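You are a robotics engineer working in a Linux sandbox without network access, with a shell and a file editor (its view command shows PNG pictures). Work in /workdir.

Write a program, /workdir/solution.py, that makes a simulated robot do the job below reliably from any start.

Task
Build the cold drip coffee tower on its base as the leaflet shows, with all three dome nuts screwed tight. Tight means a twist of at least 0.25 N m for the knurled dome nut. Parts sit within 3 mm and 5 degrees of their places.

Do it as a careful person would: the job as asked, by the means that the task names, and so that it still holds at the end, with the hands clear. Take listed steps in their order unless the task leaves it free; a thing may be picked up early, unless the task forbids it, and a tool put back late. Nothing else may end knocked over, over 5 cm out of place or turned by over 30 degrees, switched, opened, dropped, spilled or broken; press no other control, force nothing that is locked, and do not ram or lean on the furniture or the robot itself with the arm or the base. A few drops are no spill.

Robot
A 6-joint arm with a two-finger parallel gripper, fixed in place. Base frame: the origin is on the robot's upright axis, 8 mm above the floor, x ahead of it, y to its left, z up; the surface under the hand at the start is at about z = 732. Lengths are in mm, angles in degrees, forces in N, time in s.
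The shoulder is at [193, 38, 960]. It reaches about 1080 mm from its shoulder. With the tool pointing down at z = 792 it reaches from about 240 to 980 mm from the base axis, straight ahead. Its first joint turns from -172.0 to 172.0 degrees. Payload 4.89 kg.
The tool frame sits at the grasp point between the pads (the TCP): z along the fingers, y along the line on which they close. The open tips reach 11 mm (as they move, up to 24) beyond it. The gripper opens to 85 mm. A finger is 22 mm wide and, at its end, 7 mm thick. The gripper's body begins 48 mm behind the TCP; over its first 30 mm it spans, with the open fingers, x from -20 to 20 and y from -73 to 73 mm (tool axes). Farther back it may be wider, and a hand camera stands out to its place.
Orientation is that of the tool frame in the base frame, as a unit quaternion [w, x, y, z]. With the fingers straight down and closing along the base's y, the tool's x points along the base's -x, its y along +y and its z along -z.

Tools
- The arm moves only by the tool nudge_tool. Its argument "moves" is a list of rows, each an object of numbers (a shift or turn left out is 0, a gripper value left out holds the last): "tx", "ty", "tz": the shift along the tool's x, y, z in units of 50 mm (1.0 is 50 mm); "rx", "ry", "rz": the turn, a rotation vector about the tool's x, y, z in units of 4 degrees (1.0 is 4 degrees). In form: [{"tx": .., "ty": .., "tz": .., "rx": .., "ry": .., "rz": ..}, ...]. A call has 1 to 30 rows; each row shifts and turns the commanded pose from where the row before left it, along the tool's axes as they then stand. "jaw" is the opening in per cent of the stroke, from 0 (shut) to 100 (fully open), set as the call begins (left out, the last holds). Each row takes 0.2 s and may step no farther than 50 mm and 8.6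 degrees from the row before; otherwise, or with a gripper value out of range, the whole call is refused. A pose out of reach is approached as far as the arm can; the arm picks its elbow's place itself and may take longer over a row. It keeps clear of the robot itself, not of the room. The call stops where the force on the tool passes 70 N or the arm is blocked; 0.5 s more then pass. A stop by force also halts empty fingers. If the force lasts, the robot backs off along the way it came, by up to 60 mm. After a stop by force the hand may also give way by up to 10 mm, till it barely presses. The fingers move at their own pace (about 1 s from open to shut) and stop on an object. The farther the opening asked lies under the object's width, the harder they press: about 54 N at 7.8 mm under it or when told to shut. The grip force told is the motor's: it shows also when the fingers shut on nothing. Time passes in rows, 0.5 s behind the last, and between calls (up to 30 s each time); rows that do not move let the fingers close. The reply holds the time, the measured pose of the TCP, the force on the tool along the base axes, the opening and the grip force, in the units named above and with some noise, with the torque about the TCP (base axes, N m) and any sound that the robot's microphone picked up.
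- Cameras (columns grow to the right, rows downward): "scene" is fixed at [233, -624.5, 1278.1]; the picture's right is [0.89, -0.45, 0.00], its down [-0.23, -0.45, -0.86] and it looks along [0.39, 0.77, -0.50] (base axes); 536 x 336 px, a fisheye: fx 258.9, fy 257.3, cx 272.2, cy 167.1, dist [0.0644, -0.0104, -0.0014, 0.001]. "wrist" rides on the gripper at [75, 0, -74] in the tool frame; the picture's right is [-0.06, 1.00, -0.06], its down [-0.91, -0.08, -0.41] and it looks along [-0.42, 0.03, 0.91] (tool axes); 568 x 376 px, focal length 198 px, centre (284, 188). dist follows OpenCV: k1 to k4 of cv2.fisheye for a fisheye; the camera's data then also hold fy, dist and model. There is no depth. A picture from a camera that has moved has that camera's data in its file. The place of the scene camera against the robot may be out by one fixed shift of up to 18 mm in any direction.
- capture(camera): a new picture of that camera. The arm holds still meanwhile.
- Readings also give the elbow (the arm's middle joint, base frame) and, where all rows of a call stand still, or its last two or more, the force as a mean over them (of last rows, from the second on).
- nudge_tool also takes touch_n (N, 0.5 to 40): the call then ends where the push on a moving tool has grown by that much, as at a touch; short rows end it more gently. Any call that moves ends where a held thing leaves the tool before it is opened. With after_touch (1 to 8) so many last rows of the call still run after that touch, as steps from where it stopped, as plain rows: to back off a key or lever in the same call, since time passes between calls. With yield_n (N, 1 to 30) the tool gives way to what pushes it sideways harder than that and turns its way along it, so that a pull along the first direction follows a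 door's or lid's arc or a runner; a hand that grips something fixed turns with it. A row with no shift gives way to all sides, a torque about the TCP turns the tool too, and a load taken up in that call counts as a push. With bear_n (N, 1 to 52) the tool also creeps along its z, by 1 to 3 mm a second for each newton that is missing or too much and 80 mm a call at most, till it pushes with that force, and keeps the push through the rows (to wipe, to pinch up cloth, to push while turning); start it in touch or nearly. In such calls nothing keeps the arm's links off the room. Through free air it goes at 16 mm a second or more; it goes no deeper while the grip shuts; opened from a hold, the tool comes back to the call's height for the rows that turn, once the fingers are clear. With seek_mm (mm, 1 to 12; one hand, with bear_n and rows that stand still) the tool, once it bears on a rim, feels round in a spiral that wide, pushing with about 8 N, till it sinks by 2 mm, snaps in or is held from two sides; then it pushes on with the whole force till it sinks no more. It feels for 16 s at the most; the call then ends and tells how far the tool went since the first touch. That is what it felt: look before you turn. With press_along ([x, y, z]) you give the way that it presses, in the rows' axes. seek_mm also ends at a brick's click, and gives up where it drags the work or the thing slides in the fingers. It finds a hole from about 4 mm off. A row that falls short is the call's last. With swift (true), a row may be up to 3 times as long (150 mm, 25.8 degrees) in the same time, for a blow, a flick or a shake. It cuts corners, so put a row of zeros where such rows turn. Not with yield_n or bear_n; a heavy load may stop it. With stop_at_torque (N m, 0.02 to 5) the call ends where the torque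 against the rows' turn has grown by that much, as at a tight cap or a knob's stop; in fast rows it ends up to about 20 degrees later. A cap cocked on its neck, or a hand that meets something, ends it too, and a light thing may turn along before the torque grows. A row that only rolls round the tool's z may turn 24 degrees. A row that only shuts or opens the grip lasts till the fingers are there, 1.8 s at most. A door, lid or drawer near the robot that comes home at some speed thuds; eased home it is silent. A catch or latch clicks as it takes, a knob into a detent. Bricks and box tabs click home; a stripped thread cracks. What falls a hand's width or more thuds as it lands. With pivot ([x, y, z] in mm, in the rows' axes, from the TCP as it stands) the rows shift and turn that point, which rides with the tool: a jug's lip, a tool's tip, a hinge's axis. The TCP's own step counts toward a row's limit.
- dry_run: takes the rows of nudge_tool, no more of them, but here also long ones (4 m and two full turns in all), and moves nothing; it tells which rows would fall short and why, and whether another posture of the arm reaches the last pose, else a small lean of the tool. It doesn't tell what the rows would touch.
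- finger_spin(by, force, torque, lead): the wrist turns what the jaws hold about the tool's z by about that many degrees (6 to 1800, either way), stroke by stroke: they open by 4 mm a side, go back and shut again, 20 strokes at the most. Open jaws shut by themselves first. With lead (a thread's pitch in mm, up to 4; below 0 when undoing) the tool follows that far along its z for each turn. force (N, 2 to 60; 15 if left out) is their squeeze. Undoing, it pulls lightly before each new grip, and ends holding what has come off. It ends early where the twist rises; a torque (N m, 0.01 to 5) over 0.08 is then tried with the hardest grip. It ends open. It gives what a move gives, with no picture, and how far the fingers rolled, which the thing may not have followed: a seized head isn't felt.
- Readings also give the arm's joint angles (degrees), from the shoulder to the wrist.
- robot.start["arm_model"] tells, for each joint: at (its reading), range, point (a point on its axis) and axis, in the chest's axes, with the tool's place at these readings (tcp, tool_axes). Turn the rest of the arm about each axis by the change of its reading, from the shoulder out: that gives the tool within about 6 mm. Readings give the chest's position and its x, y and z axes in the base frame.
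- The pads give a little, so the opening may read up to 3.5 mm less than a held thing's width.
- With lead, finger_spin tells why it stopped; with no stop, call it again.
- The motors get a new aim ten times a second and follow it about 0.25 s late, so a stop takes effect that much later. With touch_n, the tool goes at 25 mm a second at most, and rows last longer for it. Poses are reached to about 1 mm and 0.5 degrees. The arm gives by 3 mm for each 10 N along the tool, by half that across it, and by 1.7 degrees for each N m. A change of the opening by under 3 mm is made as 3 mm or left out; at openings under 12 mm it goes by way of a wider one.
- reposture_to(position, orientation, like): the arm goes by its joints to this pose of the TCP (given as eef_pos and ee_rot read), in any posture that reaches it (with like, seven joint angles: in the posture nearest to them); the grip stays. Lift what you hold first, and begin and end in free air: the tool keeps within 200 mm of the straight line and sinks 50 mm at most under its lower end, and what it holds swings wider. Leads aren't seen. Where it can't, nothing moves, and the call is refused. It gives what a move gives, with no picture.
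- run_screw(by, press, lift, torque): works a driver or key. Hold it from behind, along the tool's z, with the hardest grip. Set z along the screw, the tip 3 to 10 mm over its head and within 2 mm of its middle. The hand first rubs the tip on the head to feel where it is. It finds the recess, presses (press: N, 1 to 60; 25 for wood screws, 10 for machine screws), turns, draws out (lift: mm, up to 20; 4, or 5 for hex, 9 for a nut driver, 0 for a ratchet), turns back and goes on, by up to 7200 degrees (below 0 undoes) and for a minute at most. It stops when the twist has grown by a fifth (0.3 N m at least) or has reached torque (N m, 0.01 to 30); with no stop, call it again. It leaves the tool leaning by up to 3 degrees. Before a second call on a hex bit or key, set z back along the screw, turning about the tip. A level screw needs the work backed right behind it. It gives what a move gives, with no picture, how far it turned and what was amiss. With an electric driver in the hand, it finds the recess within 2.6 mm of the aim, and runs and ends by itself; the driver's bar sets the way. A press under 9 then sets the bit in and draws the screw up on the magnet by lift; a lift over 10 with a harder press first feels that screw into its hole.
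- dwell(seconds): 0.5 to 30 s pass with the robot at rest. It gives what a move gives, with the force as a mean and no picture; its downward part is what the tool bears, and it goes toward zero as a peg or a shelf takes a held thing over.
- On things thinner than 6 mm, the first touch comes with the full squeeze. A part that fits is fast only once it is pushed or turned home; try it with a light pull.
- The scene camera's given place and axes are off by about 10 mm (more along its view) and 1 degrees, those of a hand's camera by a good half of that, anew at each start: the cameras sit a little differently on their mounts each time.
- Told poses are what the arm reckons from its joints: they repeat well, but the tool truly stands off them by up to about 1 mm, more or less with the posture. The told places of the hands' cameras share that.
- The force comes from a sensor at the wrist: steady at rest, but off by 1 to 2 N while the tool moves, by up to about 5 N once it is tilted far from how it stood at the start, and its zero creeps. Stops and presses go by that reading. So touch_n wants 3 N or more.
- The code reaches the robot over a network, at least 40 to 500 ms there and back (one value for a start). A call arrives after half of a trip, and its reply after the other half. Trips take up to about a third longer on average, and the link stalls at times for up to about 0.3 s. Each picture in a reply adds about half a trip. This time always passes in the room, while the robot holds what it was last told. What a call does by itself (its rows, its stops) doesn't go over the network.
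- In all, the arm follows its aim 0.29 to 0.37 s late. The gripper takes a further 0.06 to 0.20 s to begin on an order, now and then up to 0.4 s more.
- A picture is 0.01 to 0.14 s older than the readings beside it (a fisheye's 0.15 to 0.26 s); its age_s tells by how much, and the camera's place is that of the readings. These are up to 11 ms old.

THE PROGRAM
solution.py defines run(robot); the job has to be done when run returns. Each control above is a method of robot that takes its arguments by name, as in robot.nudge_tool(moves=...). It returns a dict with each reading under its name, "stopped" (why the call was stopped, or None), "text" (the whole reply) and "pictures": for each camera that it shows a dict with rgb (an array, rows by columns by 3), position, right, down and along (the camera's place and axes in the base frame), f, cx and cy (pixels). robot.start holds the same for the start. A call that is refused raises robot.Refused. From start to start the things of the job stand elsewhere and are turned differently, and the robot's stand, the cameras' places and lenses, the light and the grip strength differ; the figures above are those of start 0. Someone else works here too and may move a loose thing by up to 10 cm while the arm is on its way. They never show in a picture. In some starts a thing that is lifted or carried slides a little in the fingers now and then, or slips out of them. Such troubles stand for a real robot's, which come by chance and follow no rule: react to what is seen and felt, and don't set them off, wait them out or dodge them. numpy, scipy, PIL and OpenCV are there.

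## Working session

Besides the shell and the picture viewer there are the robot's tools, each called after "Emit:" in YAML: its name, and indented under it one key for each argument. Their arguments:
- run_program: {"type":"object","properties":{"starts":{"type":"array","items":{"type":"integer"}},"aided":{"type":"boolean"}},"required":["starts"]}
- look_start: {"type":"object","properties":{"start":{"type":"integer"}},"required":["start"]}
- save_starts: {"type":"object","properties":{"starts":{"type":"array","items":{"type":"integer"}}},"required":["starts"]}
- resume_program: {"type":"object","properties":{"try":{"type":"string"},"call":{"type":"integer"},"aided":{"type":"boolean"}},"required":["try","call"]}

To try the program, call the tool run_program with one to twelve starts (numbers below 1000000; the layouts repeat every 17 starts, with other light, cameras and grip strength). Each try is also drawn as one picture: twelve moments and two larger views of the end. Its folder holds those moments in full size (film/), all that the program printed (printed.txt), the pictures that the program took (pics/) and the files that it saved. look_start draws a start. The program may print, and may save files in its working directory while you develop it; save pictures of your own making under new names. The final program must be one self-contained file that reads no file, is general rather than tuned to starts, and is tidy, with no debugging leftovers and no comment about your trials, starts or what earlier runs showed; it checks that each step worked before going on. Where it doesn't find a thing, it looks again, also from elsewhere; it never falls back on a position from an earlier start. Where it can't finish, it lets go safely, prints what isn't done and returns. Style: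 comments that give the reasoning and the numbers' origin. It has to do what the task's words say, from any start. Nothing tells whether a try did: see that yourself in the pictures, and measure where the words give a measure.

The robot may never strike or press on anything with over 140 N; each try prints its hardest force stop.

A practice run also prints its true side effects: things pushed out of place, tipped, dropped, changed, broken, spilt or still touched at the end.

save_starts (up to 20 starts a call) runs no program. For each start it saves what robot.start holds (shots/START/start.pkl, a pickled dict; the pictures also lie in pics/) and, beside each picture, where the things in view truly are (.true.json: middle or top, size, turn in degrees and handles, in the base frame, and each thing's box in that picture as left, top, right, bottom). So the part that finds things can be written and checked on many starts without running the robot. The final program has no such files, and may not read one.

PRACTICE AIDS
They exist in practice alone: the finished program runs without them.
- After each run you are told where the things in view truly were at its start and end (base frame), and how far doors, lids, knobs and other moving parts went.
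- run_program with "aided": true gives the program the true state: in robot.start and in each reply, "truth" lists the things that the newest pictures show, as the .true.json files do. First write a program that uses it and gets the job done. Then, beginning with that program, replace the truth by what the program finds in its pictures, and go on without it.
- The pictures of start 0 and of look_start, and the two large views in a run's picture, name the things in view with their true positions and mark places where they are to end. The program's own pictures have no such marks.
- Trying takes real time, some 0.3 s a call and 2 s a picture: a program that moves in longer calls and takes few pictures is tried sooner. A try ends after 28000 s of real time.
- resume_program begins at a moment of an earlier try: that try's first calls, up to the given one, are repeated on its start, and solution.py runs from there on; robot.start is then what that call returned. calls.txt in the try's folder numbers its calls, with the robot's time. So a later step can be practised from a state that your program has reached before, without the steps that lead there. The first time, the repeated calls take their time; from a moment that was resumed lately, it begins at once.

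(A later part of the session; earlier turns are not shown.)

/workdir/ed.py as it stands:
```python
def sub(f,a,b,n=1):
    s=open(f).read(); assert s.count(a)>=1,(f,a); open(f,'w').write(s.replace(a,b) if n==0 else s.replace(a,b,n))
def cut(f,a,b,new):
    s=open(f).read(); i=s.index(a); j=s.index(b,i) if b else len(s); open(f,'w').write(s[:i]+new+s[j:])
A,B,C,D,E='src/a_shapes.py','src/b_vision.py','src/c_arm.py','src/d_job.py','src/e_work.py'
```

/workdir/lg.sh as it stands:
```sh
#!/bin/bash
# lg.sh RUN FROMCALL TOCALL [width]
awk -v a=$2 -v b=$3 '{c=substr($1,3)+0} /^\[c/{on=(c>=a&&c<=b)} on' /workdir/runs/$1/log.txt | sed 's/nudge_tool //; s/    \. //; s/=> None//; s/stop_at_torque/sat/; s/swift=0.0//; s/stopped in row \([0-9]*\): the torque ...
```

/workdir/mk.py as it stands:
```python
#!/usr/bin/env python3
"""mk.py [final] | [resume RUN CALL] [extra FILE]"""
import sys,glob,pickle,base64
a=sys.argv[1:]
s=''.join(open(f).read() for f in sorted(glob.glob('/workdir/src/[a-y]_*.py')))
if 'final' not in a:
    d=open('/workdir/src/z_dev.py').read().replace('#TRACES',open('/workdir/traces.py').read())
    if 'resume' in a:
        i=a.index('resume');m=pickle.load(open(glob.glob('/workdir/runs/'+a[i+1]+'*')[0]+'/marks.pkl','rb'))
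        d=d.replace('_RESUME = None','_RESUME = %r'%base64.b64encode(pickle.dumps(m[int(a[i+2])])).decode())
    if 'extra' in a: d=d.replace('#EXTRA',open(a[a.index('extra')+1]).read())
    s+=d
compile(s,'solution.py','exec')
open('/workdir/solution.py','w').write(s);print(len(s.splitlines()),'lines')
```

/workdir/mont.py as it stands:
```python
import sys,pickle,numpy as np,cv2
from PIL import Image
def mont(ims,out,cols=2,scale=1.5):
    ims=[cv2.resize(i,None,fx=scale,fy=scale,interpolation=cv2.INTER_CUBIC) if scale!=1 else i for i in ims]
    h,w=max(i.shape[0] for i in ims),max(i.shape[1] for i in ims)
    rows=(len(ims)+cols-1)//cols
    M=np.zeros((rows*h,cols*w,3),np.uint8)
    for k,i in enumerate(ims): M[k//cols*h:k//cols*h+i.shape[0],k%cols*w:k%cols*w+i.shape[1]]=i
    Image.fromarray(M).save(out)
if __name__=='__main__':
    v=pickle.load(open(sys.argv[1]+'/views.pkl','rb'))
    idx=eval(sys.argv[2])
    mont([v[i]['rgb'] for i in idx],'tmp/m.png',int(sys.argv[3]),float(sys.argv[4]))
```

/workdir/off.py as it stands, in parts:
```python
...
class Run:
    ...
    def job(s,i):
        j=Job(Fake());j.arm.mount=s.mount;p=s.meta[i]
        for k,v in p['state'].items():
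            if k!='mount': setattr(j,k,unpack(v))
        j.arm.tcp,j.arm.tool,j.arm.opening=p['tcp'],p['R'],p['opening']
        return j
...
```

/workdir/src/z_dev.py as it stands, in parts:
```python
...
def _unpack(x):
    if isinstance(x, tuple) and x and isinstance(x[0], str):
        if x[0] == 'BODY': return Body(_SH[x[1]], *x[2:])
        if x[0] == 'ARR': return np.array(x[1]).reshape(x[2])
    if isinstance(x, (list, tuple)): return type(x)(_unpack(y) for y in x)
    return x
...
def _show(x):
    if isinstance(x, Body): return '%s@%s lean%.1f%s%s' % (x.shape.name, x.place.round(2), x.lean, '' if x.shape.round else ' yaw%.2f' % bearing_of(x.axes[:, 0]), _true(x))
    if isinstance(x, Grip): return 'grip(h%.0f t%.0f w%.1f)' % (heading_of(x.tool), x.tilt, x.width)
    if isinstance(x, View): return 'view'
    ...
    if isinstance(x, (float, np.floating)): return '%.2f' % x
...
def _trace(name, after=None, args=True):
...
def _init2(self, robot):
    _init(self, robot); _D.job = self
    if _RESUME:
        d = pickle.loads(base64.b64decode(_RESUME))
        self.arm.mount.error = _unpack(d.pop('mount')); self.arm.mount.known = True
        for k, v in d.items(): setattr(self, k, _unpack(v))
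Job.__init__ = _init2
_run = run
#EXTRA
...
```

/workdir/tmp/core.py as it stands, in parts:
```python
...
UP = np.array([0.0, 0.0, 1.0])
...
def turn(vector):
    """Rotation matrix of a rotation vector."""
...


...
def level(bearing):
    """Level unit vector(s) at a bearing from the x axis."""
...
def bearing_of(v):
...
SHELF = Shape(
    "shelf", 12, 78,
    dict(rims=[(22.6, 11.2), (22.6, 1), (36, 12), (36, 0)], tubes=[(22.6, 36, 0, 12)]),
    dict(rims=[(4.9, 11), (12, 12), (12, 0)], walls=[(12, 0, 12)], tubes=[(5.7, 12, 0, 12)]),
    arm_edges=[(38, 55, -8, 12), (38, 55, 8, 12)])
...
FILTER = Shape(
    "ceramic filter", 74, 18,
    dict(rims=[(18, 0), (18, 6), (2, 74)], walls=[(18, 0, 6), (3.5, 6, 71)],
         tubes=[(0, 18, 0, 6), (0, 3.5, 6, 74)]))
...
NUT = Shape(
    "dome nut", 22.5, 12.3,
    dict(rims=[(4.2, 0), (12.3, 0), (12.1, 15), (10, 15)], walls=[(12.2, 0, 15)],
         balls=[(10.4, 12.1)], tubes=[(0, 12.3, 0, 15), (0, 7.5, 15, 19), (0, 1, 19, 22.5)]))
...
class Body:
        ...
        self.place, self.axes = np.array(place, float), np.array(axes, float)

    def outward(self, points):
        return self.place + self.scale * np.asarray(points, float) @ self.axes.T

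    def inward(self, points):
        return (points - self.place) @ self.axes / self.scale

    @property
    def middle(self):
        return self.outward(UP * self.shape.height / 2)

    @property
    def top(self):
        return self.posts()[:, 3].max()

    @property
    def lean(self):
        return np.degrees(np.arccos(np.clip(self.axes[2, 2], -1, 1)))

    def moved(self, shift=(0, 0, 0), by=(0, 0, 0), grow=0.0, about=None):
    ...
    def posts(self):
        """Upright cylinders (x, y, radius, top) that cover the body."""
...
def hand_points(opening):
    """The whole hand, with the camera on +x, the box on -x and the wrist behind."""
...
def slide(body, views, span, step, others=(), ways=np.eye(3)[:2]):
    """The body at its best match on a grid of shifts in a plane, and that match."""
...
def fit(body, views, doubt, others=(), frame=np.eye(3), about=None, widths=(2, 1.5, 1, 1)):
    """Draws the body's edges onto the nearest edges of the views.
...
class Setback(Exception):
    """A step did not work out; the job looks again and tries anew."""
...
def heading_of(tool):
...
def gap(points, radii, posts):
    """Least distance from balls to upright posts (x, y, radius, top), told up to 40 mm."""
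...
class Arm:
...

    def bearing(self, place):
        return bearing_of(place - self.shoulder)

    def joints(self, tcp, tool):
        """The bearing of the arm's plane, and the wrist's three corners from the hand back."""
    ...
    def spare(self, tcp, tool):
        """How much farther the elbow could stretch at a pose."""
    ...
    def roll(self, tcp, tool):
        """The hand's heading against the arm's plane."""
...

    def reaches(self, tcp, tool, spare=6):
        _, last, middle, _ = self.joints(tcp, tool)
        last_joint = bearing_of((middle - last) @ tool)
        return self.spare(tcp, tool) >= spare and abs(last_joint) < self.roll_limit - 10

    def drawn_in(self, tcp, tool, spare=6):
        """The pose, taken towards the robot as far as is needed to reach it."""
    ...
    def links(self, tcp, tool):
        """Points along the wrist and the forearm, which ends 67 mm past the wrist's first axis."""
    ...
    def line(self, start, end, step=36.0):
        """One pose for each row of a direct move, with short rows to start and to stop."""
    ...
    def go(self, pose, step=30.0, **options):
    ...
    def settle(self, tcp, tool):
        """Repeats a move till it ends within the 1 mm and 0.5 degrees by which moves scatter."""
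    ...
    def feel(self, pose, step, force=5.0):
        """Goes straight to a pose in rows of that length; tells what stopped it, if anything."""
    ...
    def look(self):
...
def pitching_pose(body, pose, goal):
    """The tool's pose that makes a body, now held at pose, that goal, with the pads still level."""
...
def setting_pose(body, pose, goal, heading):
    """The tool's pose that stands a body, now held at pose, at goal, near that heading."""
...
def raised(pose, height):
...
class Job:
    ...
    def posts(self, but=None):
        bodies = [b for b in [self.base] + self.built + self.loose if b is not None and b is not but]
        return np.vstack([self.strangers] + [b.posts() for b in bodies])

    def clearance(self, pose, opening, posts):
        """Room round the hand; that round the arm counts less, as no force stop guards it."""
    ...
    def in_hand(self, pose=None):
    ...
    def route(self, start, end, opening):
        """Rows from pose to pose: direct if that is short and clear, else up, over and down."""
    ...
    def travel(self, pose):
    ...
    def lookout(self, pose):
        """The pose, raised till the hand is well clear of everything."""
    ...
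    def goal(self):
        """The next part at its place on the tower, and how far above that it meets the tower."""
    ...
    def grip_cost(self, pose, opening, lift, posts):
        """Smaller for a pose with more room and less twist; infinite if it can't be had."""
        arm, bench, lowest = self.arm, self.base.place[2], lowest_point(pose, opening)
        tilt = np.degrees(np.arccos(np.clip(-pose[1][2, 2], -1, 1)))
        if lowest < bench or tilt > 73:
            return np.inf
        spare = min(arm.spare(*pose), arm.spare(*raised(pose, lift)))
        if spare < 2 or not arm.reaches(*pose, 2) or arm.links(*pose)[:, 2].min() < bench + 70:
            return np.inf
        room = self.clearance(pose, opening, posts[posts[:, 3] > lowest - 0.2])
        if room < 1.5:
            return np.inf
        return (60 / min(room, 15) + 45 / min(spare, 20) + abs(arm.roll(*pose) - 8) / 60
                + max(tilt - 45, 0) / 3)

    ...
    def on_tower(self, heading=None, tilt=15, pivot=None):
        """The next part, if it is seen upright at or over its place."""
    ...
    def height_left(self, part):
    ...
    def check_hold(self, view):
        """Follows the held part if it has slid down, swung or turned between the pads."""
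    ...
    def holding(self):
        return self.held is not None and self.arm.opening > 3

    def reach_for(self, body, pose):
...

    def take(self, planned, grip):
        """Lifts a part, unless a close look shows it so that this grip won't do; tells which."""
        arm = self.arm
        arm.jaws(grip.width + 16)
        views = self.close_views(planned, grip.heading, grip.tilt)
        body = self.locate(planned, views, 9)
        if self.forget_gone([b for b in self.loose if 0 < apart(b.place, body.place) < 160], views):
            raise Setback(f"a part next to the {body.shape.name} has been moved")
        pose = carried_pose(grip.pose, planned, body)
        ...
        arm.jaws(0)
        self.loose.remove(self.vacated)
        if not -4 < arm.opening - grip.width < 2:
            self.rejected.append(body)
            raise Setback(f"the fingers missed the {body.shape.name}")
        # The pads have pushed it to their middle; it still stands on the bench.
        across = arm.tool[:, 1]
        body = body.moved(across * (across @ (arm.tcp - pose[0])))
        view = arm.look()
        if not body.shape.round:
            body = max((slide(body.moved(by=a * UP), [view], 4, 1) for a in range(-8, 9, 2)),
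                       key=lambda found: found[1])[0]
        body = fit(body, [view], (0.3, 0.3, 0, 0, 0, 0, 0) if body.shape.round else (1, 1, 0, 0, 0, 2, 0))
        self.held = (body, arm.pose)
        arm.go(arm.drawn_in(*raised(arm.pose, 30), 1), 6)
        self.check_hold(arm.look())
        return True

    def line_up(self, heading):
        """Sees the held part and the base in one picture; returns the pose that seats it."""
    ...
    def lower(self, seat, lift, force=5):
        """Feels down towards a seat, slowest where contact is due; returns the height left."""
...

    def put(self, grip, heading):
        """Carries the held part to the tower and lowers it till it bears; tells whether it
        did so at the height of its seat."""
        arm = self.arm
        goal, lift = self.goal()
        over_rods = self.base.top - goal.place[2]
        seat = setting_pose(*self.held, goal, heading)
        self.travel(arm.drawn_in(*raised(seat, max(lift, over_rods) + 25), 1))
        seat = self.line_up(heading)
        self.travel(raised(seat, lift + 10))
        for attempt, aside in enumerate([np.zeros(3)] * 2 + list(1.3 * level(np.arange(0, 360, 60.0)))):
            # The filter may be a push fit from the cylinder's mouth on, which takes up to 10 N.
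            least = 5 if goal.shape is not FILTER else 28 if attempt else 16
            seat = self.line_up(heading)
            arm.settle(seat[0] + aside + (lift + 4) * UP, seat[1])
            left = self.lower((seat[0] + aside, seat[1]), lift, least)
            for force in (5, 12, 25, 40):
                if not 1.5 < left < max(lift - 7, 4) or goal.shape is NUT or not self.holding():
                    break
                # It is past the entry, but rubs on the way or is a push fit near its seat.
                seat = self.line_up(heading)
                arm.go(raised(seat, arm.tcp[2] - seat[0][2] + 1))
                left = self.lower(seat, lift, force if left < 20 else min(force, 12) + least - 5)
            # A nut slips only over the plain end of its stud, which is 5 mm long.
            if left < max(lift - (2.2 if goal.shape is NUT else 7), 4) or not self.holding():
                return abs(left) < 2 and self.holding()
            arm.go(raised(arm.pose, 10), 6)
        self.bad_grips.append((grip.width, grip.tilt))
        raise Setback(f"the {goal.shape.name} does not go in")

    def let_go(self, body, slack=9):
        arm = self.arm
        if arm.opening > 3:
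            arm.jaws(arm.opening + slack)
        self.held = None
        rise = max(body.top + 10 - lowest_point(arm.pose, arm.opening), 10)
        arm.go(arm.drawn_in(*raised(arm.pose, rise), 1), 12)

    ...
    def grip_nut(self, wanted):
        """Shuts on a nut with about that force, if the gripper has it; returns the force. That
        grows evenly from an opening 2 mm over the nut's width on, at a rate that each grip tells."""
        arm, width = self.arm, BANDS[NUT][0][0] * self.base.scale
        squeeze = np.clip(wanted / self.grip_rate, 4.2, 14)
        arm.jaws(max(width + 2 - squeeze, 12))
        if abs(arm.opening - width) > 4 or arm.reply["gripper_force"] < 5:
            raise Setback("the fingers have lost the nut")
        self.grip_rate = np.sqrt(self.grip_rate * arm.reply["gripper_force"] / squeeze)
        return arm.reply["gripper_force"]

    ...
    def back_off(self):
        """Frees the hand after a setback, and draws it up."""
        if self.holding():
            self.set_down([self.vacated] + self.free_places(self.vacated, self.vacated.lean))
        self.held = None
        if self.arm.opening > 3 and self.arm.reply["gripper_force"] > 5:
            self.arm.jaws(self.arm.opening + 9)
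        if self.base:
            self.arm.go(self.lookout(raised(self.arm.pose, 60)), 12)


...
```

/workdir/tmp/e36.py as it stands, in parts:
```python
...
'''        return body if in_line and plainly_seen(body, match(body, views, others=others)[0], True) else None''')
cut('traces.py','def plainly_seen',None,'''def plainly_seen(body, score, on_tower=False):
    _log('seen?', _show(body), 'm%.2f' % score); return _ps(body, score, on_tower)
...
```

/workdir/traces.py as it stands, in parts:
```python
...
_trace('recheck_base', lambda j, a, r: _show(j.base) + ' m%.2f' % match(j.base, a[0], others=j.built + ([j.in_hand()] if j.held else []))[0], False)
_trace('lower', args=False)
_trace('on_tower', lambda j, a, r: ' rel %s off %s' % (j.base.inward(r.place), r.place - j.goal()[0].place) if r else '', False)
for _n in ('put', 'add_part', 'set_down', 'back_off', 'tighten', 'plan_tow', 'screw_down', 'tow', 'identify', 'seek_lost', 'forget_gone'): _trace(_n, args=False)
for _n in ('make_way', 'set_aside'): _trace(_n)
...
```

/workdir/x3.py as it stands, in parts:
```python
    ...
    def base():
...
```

```bash
cd /workdir && python3 - <<'E'
from off import *
r=Run('034_start73'); j=r.job(161); a=j.arm; a.aim=a.pose
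print(heading_of(a.tool),a.roll(*a.pose),a.spare(*a.pose))
end=j.lookout(raised(a.pose,60)); posts=j.posts()
for p in a.line(a.pose,end,12): print(p[0],round(a.spare(*p),1),round(gap(p[0]+hand_points(33)@p[1].T,0,posts),1),round(gap(a.links(*p),50,posts),1))
print()
nxt=(r.meta[162]['tcp'],r.meta[162]['R'])
for p in j.route(end,nxt,33)[:14]: print(p[0],round(heading_of(p[1])),round(a.spare(*p),1),round(gap(p[0]+hand_points(33)@p[1].T,0,posts),1),round(gap(a.links(*p),50,posts),1))
print(j.base.outward(j.rods))
E
grep -E "c41[78] .*nudge" runs/034_start73/log.txt | cut -c1-400
```

```text
-154.11475146841087 -143.47950286261857 5.899647320058307
[914.38 -62.24 808.16] 6.2 21.7 40.0
[912.04 -62.07 819.18] 7.1 22.5 40.0
[909.69 -61.9  830.21] 7.8 20.8 40.0
[907.35 -61.73 841.23] 8.4 18.5 40.0
[905.01 -61.56 852.25] 8.8 16.1 40.0
[902.66 -61.39 863.28] 9.1 13.8 40.0
[900.32 -61.22 874.3 ] 9.1 11.7 40.0
[897.97 -61.05 885.32] 9.1 10.8 40.0
[895.63 -60.88 896.35] 8.9 11.3 40.0
[893.29 -60.71 907.37] 8.5 11.5 40.0
[890.94 -60.54 918.39] 7.9 13.3 40.0
[888.6  -60.37 929.42] 7.3 14.9 40.0
[886.26 -60.19 940.44] 6.4 17.0 40.0
[885.44 -60.14 944.3 ] 6.1 19.0 40.0

[882.73 -59.94 953.23] -154 6.0 21.2 40.0
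[874.11 -59.31 978.74] -154 6.1 25.3 40.0
[ 864.67  -58.62 1004.26] -154 6.0 35.5 40.0
[ 854.14  -57.86 1029.77] -154 6.1 40.0 40.0
[ 850.24  -57.57 1038.7 ] -154 6.1 40.0 40.0
[ 852.01  -68.64 1038.7 ] -152 6.1 40.0 40.0
[ 856.57 -100.62 1038.7 ] -148 6.0 40.0 40.0
[ 833.94 -128.76 1038.7 ] -143 30.4 40.0 40.0
[ 810.37 -155.29 1038.7 ] -138 54.8 40.0 40.0
[ 785.92 -180.17 1038.7 ] -134 78.9 40.0 40.0
[ 760.71 -203.38 1038.7 ] -129 102.7 40.0 40.0
[ 734.83 -224.9  1038.7 ] -124 126.0 40.0 40.0
[ 708.36 -244.7  1038.7 ] -120 148.7 40.0 40.0
[ 681.4  -262.79 1038.7 ] -115 170.5 40.0 40.0
[[ 867.7  -119.83  749.04]
 [ 853.88   -3.43  748.99]
 [ 759.98  -73.6   749.04]]
[c417 p161 t948]     . nudge_tool moves=15 -> [885.7, -59.4, 944.1] F [0.5, -1.3, -0.1] T [0.16, 0.04, -0.07] o 33.2 0.0   
[c418 p161 t954]     . nudge_tool moves=29 -> [319.4, -343.1, 1038.7] F [0.2, -0.2, -0.2] T [0.04, 0.02, -0.01] o 33.2 0.0   
```

```bash
cd /workdir && python3 - <<'E'
from ed import *
sub(E,'''        return self.held is not None and self.arm.opening > 3
''','''        return self.held is not None and self.arm.gripping
''')
sub(E,'''        if self.arm.opening > 3 and self.arm.reply["gripper_force"] > 5:
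''','''        if self.arm.gripping:
''')
sub(E,'''> 4 or arm.reply["gripper_force"] < 5:''','''> 4 or not arm.gripping:''')
sub(C,'''    def bearing(self, place):''','''    @property
    def gripping(self):
        return self.opening > 3 and self.reply["gripper_force"] > 5

    def bearing(self, place):''')
sub(C,'''    def reaches(self, tcp, tool, spare=6):
        _, last, middle, _ = self.joints(tcp, tool)
        last_joint = bearing_of((middle - last) @ tool)
        return self.spare(tcp, tool) >= spare and abs(last_joint) < self.roll_limit - 10
''','''    def wrist_allows(self, tcp, tool):
        """Whether the last joint stays in its range, and the camera and the gripper's body (balls
        of 32 and 46 mm) stay off the forearm."""
        _, last, middle, _ = self.joints(tcp, tool)
        forearm = (self.links(tcp, tool)[:20, None] - tcp) @ tool
        room = np.linalg.norm(forearm - [[88, 0, -106], [0, 0, -110]], axis=2) - [32, 46]
        return abs(bearing_of((middle - last) @ tool)) < self.roll_limit - 10 and room.min() > 44
''')
sub(D,'not arm.reaches(*pose, 2)','not arm.wrist_allows(*pose)')
sub(D,'''        return np.vstack([self.strangers] + [b.posts() for b in bodies])

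    def clearance''','''        if self.vacated and not self.held and not but:
            bodies.append(self.goal()[0].moved(12 * UP))  # what has left the fingers may be there
        return np.vstack([self.strangers] + [b.posts() for b in bodies])

    def clearance''')
sub(E,'''        view = arm.look()
        if not body.shape.round:
            body = max((slide(body.moved(by=a * UP), [view], 4, 1) for a in range(-8, 9, 2)),
                       key=lambda found: found[1])[0]
        body = fit(body, [view], (0.3, 0.3, 0, 0, 0, 0, 0) if body.shape.round else (1, 1, 0, 0, 0, 2, 0))
        self.held = (body, arm.pose)
''','''        self.held = (self.as_gripped(body, grip), arm.pose)
''')
sub(E,'''    def take(self, planned, grip):''','''    def as_gripped(self, body, grip):
        """The body as a picture shows it between the shut pads, which may have turned a shelf."""
        view = self.arm.look()
        if body.shape.round:
            return fit(body, [view], (0.3, 0.3, 0, 0, 0, 0, 0))
        found = max((slide(body.moved(by=a * UP, about=self.arm.tcp + 20 * self.arm.tool[:, 2]), [view], 4, 1)
                     for a in range(-12, 13)), key=lambda trial: trial[1])[0]
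        found = fit(found, [view], (1, 1, 0, 0, 0, 2, 0))
        # From a leaning hand the shelf is seen edge-on, and about 1 mm too far off.
        return found.moved(-np.interp(grip.tilt, [26, 40], [0, 0.9]) * level(grip.heading))

    def take(self, planned, grip):''')
cut(E,'    def put(self, grip, heading):','    def let_go','''    def insert(self, heading, aside, force):
        """Lowers the held part from just over the tower till it bears; returns the height left."""
        arm, (goal, lift) = self.arm, self.goal()
        tcp, tool = self.line_up(heading)
        seat = (tcp + aside, tool)
        arm.settle(*raised(seat, lift + 4))
        if goal.shape is SHELF:
            # If a far eye catches on its rod, the shelf swings between the pads under a force too
            # small to feel, and wedges at 10 degrees. At this depth it has swung by 4.
            if arm.feel(raised(seat, lift - 9), 1.2) and arm.tcp[2] > seat[0][2] + lift - 7:
                return lift
            self.check_hold(arm.look())
            if self.in_hand().lean > 2.5:
                return lift
        left = self.lower(seat, lift, force)
        for more in (0, 7, 20, 35):
            if not 1.5 < left < max(lift - 7, 4) or goal.shape is NUT or not self.holding():
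                break
            # It is past the entry, but rubs on the way or is a push fit near its seat.
            seat = self.line_up(heading)
            arm.go(raised(seat, self.height_left(self.in_hand()) + 1), 6)
            left = self.lower(seat, lift, 5 + more if left < 20 else force + min(more, 7))
        return left

    def put(self, grip, heading):
        """Carries the held part to the tower and lowers it till it bears; tells whether it
        did so at the height of its seat."""
        arm, (goal, lift) = self.arm, self.goal()
        over_rods = self.base.top - goal.place[2]
        seat = setting_pose(*self.held, goal, heading)
        self.travel(arm.drawn_in(*raised(seat, max(lift, over_rods) + 25), 1))
        self.travel(raised(self.line_up(heading), lift + 10))
        for attempt, aside in enumerate([np.zeros(3)] * 2 + list(1.3 * level(np.arange(0, 360, 60.0)))):
            # The filter may be a push fit from the cylinder's mouth on, which takes up to 10 N.
            left = self.insert(heading, aside, 5 if goal.shape is not FILTER else 28 if attempt else 16)
            # A nut slips only over the plain end of its stud, which is 5 mm long.
            if left < max(lift - (2.2 if goal.shape is NUT else 7), 4) or not self.holding():
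                return abs(left) < 2 and self.holding()
            arm.go(raised(arm.pose, lift + 10 - self.height_left(self.in_hand())), 4)
        self.bad_grips.append((grip.width, grip.tilt))
        raise Setback(f"the {goal.shape.name} does not go in")

''')
sub('traces.py',"_trace('lower', args=False)","_trace('lower', args=False)\n_trace('insert')\n_trace('as_gripped')")
E
grep -n "reaches(" src/*.py; python3 -c "import off"; python3 chk.py tmp/core.py; grep "MARK put" runs/034_start79/log.txt | grep "built 8"
```

```text
undefined self in top
unused globals {'run'}
unused members set()
[c262 p95 t563] MARK put 262 built 8
```

```bash
cd /workdir && python3 - <<'E'
from ed import *
sub(E,'''            if arm.feel(raised(seat, lift - 9), 1.2) and arm.tcp[2] > seat[0][2] + lift - 7:
                return lift
            self.check_hold(arm.look())
            if self.in_hand().lean > 2.5:
                return lift
''','''            arm.feel(raised(seat, lift - 9), 1.2)
            self.check_hold(arm.look())
            if self.in_hand().lean > 2.5 or arm.tcp[2] - tcp[2] > lift - 6:
                return lift
''')
sub('src/z_dev.py',"        for k, v in d.items(): setattr(self, k, _unpack(v))\n","        for k, v in d.items(): setattr(self, k, _unpack(v))\n        self.first_blots = np.zeros((561, 561), np.float32)\n")
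E
cat x5.py | head -30; cat > x6.py <<'E'
def _run(robot):
    job = Job(robot)
    class G: width = job.arm.opening; tilt = 45
    goal = job.goal()[0]
    tilt = np.degrees(np.arccos(-job.arm.tool[2, 2]))
    cands = [pitching_pose(*job.held, goal.moved(by=a * UP)) for a in (0, 120, 240)]
    pose = min(cands, key=lambda p: job.grip_cost(p, job.arm.opening + 8, 38, job.posts()))
    print(job.put(G, heading_of(pose[1])))
    job.let_go(job.in_hand())
    print(_show(job.on_tower(heading_of(pose[1]), tilt)))
E
./mk.py resume 034_start73 268 extra x6.py
```

```text
def _run(robot):
    j=Job(robot);a=j.arm;j.survey();rng=np.random.default_rng(int(abs(a.mount.error[0])*1000))
    for b in sorted(j.loose,key=lambda b:-b.shape.height):
        try:
            c,g,h=j.plan(b,b,40)
            if g is None or abs(g.tilt)>20: continue
            j.take(b,g);t=rng.uniform(0,40)*rng.choice([-1,1]);h=a.bearing(b.place)+rng.uniform(-90,90)
            j.travel(j.lookout((b.place+[0,0,245],hand(h,t))))
            a.follow(a.line(a.aim,(a.aim[0]-60*level(a.bearing(b.place)+rng.uniform(-60,60))+20*UP,a.aim[1])),opening=a.opening+12);j.held=None
            _log('DROP',b.shape.name,b.place,t)
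        except Setback as e: print(b.shape.name,e);j.back_off()
    _log('VIEWS');j.bench_views(j.base.place)
    T={}
    for p in _D.pics[-9:]:
        for o in p['truth']:
            if o['name'] in _TN.values(): T[tuple(o['centre'])]=o
    print(' '.join('%s:%s'%(o['name'][-4:],o.get('tilt')) for o in T.values()))
    for o in T.values():
        if o.get('tilt',0)>20:
            b=Body(NUT,np.r_[o['centre'][:2],o['foot_top_z'][1]-22],np.eye(3),1);j.close_views(b,a.bearing(b.place),20);_log('CLOSE',o)
1985 lines
```

Emit:
resume_program:
  try: "034_start73"
  call: 268
  aided: true

```text
start 73: the program ran to its end; ended at 619 s after 16 calls; force stops 0; side effects: none; picture: runs/035_start73/film.png
truly, at the start (base frame, mm): drip flask middle [764.0, -217.0, 783.0], turned -141.0 degrees; tower shelf middle [1045.0, 70.0, 755.0], turned 64.0 degrees; tower shelf middle [909.0, 196.0, 755.0], turned 43.0 degrees; coffee cylinder middle [552.0, -96.0, 778.0], turned 5.0 degrees; ceramic filter middle [685.0, -9.0, 787.0], turned -172.0 degrees; drip spreader middle [783.0, -321.0, 759.0], turned 124.0 degrees; tower pillar middle [673.0, -112.0, 780.0], turned -75.0 degrees; tower pillar middle [709.0, -153.0, 780.0], turned 96.0 degrees; tower pillar middle [709.0, 78.0, 780.0], turned -46.0 degrees; water vessel middle [608.0, -6.0, 788.0], turned -51.0 degrees; tower lid middle [668.0, -199.0, 764.0], turned -161.0 degrees; knurled dome nut middle [647.0, 46.0, 761.0], turned 90.0 degrees; knurled dome nut middle [732.0, 35.0, 761.0], turned 11.0 degrees; knurled dome nut middle [760.0, 140.0, 761.0], turned 42.0 degrees; filter lid middle [463.0, -225.0, 763.0], turned -89.0 degrees; filter cup middle [552.0, -362.0, 773.0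], turned -106.0 degrees
truly, at the end (base frame, mm): drip flask middle [830.0, -62.0, 797.0], turned -170.0 degrees; tower shelf middle [813.0, -65.0, 938.0], turned 99.0 degrees; tower shelf middle [814.0, -64.0, 864.0], turned 99.0 degrees; coffee cylinder middle [830.0, -61.0, 864.0], turned 30.0 degrees; ceramic filter middle [830.0, -61.0, 876.0], turned -178.0 degrees; drip spreader middle [831.0, -62.0, 896.0], turned 147.0 degrees; tower pillar middle [873.0, -115.0, 901.0], turned -70.0 degrees; tower pillar middle [764.0, -73.0, 901.0], turned 104.0 degrees; tower pillar middle [855.0, 1.0, 901.0], turned -45.0 degrees; water vessel middle [608.0, -6.0, 788.0], turned -51.0 degrees; tower lid middle [668.0, -199.0, 764.0], turned -161.0 degrees; knurled dome nut middle [647.0, 46.0, 761.0], turned 90.0 degrees; knurled dome nut middle [732.0, 35.0, 761.0], turned 11.0 degrees; knurled dome nut middle [760.0, 140.0, 761.0], turned 42.0 degrees; tower base middle [830.0, -62.0, 854.0], turned -141.0 degrees; drip tower leaflet middle [1083.0, -216.0, 886.0], turned -136.0 degrees
True
shelf@[829.2  -62.29 931.4 ] lean0.1 yaw68.51 err[-0.5  0.1 -0.6] tilt0
built 8 calls 16 pics 5 clock 619 cpu 2 MB 153
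```

```bash
cd /workdir && ./lg.sh 035_start73 0 20 200
```

```text
[c0 p-1 t0] MARK put 0 built 8
[c1 p-1 t591] moves=22 -> [752.7 -70.5 1009.0] F [0.7 2.3 -0.4] T [-0.24 0.13 -0.23] o 24.4 40.0 
[c2 p0 t591] check_hold shelf@[830.71 -61.61 981.66] lean0.7 yaw68.27 err[1. 0. 0.7] tilt1 m0.77 intool [-34.8 17.4 73.5]
[c2 p0 t591] recheck_base => True base@[830.73 -62.45 748.98] lean0.0 yaw68.87 err[ 0.7 -0.4 -0. ] tilt0 m0.69
[c3 p0 t594] moves=3 -> [752.4 -71.4 993.7] F [0.0 2.3 -0.7] T [-0.24 0.02 -0.23] o 24.4 40.1 
[c4 p1 t594] check_hold shelf@[830.5 -61.91 966.83] lean0.4 yaw68.74 err[ 0.8 0.4 -0.2] tilt0 m0.73 intool [-34.8 17.4 73.5]
[c4 p1 t594] recheck_base => True base@[830.79 -62.28 748.94] lean0.0 yaw68.83 err[ 0.8 -0.3 -0.1] tilt0 m0.82
[c5 p1 t596] moves=3 -> [752.5 -71.6 988.8] F [0.4 2.1 -0.1] T [-0.2 0.13 -0.2] o 24.4 40.1 
[c6 p1 t598] moves=3 -> [752.5 -71.9 987.7] F [0.2 2.2 -0.1] T [-0.23 0.11 -0.2] o 24.4 39.8 
[c7 p1 t601] moves=12 touch_n=5.0 -> [752.8 -71.8 975.6] F [0.3 2.4 0.4] T [-0.24 0.15 -0.23] o 24.4 39.6 
[c8 p2 t601] check_hold shelf@[831.08 -62.54 949.17] lean0.1 yaw68.66 err[ 1.4 -0.2 0.2] tilt0 m0.74 intool [-34.8 17.4 73.5]
[c9 p2 t603] moves=5 touch_n=5.0 -> [753.0 -71.8 962.4] F [0.4 2.0 0.2] T [-0.2 0.14 -0.18] o 24.4 40.1 
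[c10 p2 t606] moves=11 touch_n=5.0 -> [752.8 -71.4 958.1] F [0.9 2.3 1.1] T [-0.26 0.09 -0.19] o 24.4 40.0 TOUCH 9
[c10 p2 t606] lower => 0.42 
[c10 p2 t606] insert (-6.15 [0. 0. 0.] 5) => 0.42 
[c10 p2 t606] put => True 
[c11 p2 t608] moves=2 jaw=39.25 -> [752.8 -71.7 958.1] F [0.5 1.9 0.1] T [-0.2 0.07 -0.18] o 33.2 0.0 
[c12 p2 t610] moves=5 -> [752.7 -71.9 978.3] F [0.4 2.4 -0.1] T [-0.25 0.03 -0.23] o 33.2 0.1 
[c13 p2 t614] moves=18 -> [830.3 -62.3 999.4] F [0.3 0.0 -0.3] T [-0.01 0.02 0.01] o 33.2 0.1 
[c15 p3 t619] moves=15 -> [814.1 -60.5 1002.4] F [0.5 2.2 0.1] T [-0.24 0.06 -0.21] o 33.2 0.1 
[c16 p4 t619] recheck_base => True base@[829.82 -62.3 749.04] lean0.0 yaw68.71 err[-0.2 -0.3 0. ] tilt0 m0.56
[c16 p4 t619] seen? shelf@[829.2 -62.29 931.4 ] lean0.1 yaw68.51 err[-0.5 0.1 -0.6] tilt0 m0.60
[c16 p4 t619] on_tower => shelf@[829.2 -62.29 931.4 ] lean0.1 yaw68.51 err[-0.5 0.1 -0.6] tilt0 rel [ -0.17 0.53 177.85] off [-0.57 0.03 0.15]
```

```bash
cd /workdir && cat > x6.py <<'E'
def _run(robot):
    job = Job(robot)
    class G: width = job.arm.opening; tilt = 45
    goal = job.goal()[0]
    tilt = np.degrees(np.arccos(-job.arm.tool[2, 2]))
    cands = [pitching_pose(*job.held, goal.moved(by=a * UP)) for a in (0, 120, 240)]
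    pose = min(cands, key=lambda p: job.grip_cost(p, job.arm.opening + 8, 38, job.posts()))
    errs = [0, 1.3, -1.4]
    lu = Job.line_up
    def bad(self, heading):
        tcp, tool = lu(self, heading)
        e = errs.pop(0) if errs else 0
        pad = tcp + 18 * tool[:, 2]
        return pad + turn(e * UP) @ (tcp - pad), turn(e * UP) @ tool
    Job.line_up = bad
    print(job.put(G, heading_of(pose[1])))
    job.let_go(job.in_hand())
    print(_show(job.on_tower(heading_of(pose[1]), tilt)))
E
./mk.py resume 034_start73 268 extra x6.py
```

```text
1993 lines
```

Emit:
resume_program:
  try: "034_start73"
  call: 268
  aided: true

```text
start 73: the program ran to its end; ended at 641 s after 29 calls; force stops 0; side effects: none; picture: runs/036_start73/film.png
truly, at the start (base frame, mm): drip flask middle [764.0, -217.0, 783.0], turned -141.0 degrees; tower shelf middle [1045.0, 70.0, 755.0], turned 64.0 degrees; tower shelf middle [909.0, 196.0, 755.0], turned 43.0 degrees; coffee cylinder middle [552.0, -96.0, 778.0], turned 5.0 degrees; ceramic filter middle [685.0, -9.0, 787.0], turned -172.0 degrees; drip spreader middle [783.0, -321.0, 759.0], turned 124.0 degrees; tower pillar middle [673.0, -112.0, 780.0], turned -75.0 degrees; tower pillar middle [709.0, -153.0, 780.0], turned 96.0 degrees; tower pillar middle [709.0, 78.0, 780.0], turned -46.0 degrees; water vessel middle [608.0, -6.0, 788.0], turned -51.0 degrees; tower lid middle [668.0, -199.0, 764.0], turned -161.0 degrees; knurled dome nut middle [647.0, 46.0, 761.0], turned 90.0 degrees; knurled dome nut middle [732.0, 35.0, 761.0], turned 11.0 degrees; knurled dome nut middle [760.0, 140.0, 761.0], turned 42.0 degrees; filter lid middle [463.0, -225.0, 763.0], turned -89.0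 degrees; filter cup middle [552.0, -362.0, 773.0], turned -106.0 degrees
truly, at the end (base frame, mm): drip flask middle [830.0, -62.0, 797.0], turned -170.0 degrees; tower shelf middle [813.0, -66.0, 938.0], turned 99.0 degrees; tower shelf middle [814.0, -64.0, 864.0], turned 99.0 degrees; coffee cylinder middle [830.0, -61.0, 864.0], turned 30.0 degrees; ceramic filter middle [831.0, -61.0, 876.0], turned -178.0 degrees; drip spreader middle [831.0, -62.0, 896.0], turned 147.0 degrees; tower pillar middle [873.0, -115.0, 901.0], turned -70.0 degrees; tower pillar middle [764.0, -74.0, 901.0], turned 104.0 degrees; tower pillar middle [855.0, 1.0, 901.0], turned -45.0 degrees; water vessel middle [608.0, -6.0, 788.0], turned -51.0 degrees; tower lid middle [668.0, -199.0, 764.0], turned -161.0 degrees; knurled dome nut middle [647.0, 46.0, 761.0], turned 90.0 degrees; knurled dome nut middle [732.0, 35.0, 761.0], turned 11.0 degrees; knurled dome nut middle [760.0, 140.0, 761.0], turned 42.0 degrees; tower base middle [830.0, -63.0, 854.0], turned -141.0 degrees; drip tower leaflet middle [1083.0, -216.0, 886.0], turned -136.0 degrees
True
shelf@[829.59 -63.04 931.34] lean0.1 yaw69.08 err[-0.1  0.3 -0.7] tilt0
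built 8 calls 29 pics 10 clock 641 cpu 4 MB 155
```

```bash
cd /workdir && ./lg.sh $(ls runs | tail -1) 3 60 170 | grep -v recheck
```

```text
[c3 p0 t594] moves=3 -> [751.8 -70.7 994.4] F [0.5 2.3 -0.2] T [-0.23 0.12 -0.23] o 24.4 40.1 
[c4 p1 t594] check_hold shelf@[829.9 -61.74 967.07] lean0.4 yaw68.50 err[1.1 0.9 0.1] tilt0 m0.75 intool [-34.6 17.5 73.6]
[c5 p1 t596] moves=3 -> [752.3 -71.8 988.4] F [0.1 2.5 0.2] T [-0.24 0.11 -0.24] o 24.4 39.6 
[c6 p1 t599] moves=12 touch_n=5.0 -> [752.7 -72.1 976.1] F [-0.2 2.5 -0.4] T [-0.26 0.05 -0.25] o 24.4 40.0 
[c7 p2 t599] check_hold shelf@[829.93 -61.84 948.72] lean3.3 yaw68.93 err[ 0.2 0.5 -0.3] tilt0 m0.77 intool [-33.8 16.6 73.5]
[c7 p2 t599] insert (-6.15 [0. 0. 0.] 5) => 26.45 
[c8 p2 t603] moves=8 -> [752.9 -71.8 995.3] F [0.3 2.1 -1.1] T [-0.24 0.03 -0.2] o 24.4 39.8 
[c9 p3 t603] check_hold shelf@[830.13 -61.54 967.92] lean3.3 yaw68.93 err[ 0.4 0.8 -1.1] tilt0 m0.73 intool [-33.8 16.6 73.5]
[c10 p3 t605] moves=3 -> [752.5 -71.7 984.9] F [0.4 2.3 0.3] T [-0.21 0.16 -0.23] o 22.8 40.1 
[c11 p3 t608] moves=12 touch_n=5.0 -> [752.6 -71.7 971.7] F [0.5 2.3 -0.2] T [-0.21 0.14 -0.22] o 22.8 39.4 
[c12 p4 t608] check_hold shelf@[831.71 -78.04 942.6 ] lean2.8 yaw55.48 err[-0.2 0.1 2.6] tilt3 m0.79 intool [-30.2 2.7 78.9]
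[c12 p4 t608] insert (-6.15 [0. 0. 0.] 5) => 26.45 
[c13 p4 t612] moves=9 -> [752.8 -72.0 996.8] F [0.6 2.2 -1.3] T [-0.21 0.01 -0.24] o 22.8 39.4 
[c14 p5 t612] check_hold shelf@[831.91 -78.34 967.7 ] lean2.8 yaw55.48 err[ 0. -0.2 2.7] tilt3 m0.81 intool [-30.2 2.7 78.9]
[c15 p5 t615] moves=5 -> [752.8 -75.3 987.1] F [0.4 2.4 0.1] T [-0.24 0.15 -0.25] o 22.8 39.4 
[c16 p5 t617] moves=3 -> [752.8 -75.2 987.1] F [0.3 2.6 0.1] T [-0.25 0.15 -0.27] o 22.8 39.4 
[c17 p5 t620] moves=12 touch_n=5.0 -> [751.9 -74.8 974.4] F [0.1 2.8 0.3] T [-0.24 0.15 -0.26] o 22.8 39.3 
[c18 p6 t620] check_hold shelf@[831.53 -62.49 948.86] lean0.3 yaw68.71 err[-0.2 0.9 0.9] tilt0 m0.73 intool [-30.2 2.7 78.9]
[c19 p6 t622] moves=5 touch_n=5.0 -> [751.9 -74.2 965.5] F [-0.3 2.7 -0.4] T [-0.25 0.03 -0.31] o 22.8 39.8 TOUCH 5
[c19 p6 t622] lower => 8.92 
[c20 p7 t622] check_hold shelf@[831.51 -61.9 939.89] lean0.3 yaw68.70 err[-0.2 0.5 -0.1] tilt0 m0.70 intool [-30.2 2.7 78.9]
[c21 p7 t624] moves=3 -> [751.6 -75.0 966.5] F [-0.2 3.5 -0.1] T [-0.2 0.06 -0.24] o 22.8 40.0 
[c22 p7 t626] moves=3 touch_n=5.0 -> [750.9 -75.2 960.5] F [0.5 3.4 0.4] T [-0.24 0.12 -0.26] o 22.8 39.9 
[c23 p7 t628] moves=10 touch_n=5.0 -> [751.0 -75.0 957.1] F [0.5 2.6 1.4] T [-0.23 0.13 -0.25] o 22.8 39.9 TOUCH 8
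[c23 p7 t628] lower => 0.41 
[c23 p7 t628] insert (-6.15 [1.3 0. 0. ] 5) => 0.41 
[c23 p7 t628] put => True 
[c24 p7 t630] moves=2 jaw=37.37 -> [751.0 -75.0 957.2] F [0.2 2.4 0.8] T [-0.23 0.12 -0.25] o 32.0 0.2 
[c25 p7 t632] moves=5 -> [750.9 -75.4 985.8] F [0.0 2.2 0.1] T [-0.2 0.02 -0.23] o 32.0 0.0 
[c26 p7 t636] moves=16 -> [830.2 -62.2 999.5] F [0.1 0.0 -0.1] T [0.0 0.0 0.01] o 32.0 0.1 
[c28 p8 t641] moves=15 -> [813.5 -60.9 1002.8] F [0.1 2.7 0.2] T [-0.27 0.04 -0.27] o 32.0 0.1 
[c29 p9 t641] seen? shelf@[829.59 -63.04 931.34] lean0.1 yaw69.08 err[-0.1 0.3 -0.7] tilt0 m0.61
[c29 p9 t641] on_tower => shelf@[829.59 -63.04 931.34] lean0.1 yaw69.08 err[-0.1 0.3 -0.7] tilt0 rel [ -0.73 0.13 177.67] off [-0.4 -0.65 -0.03]
```

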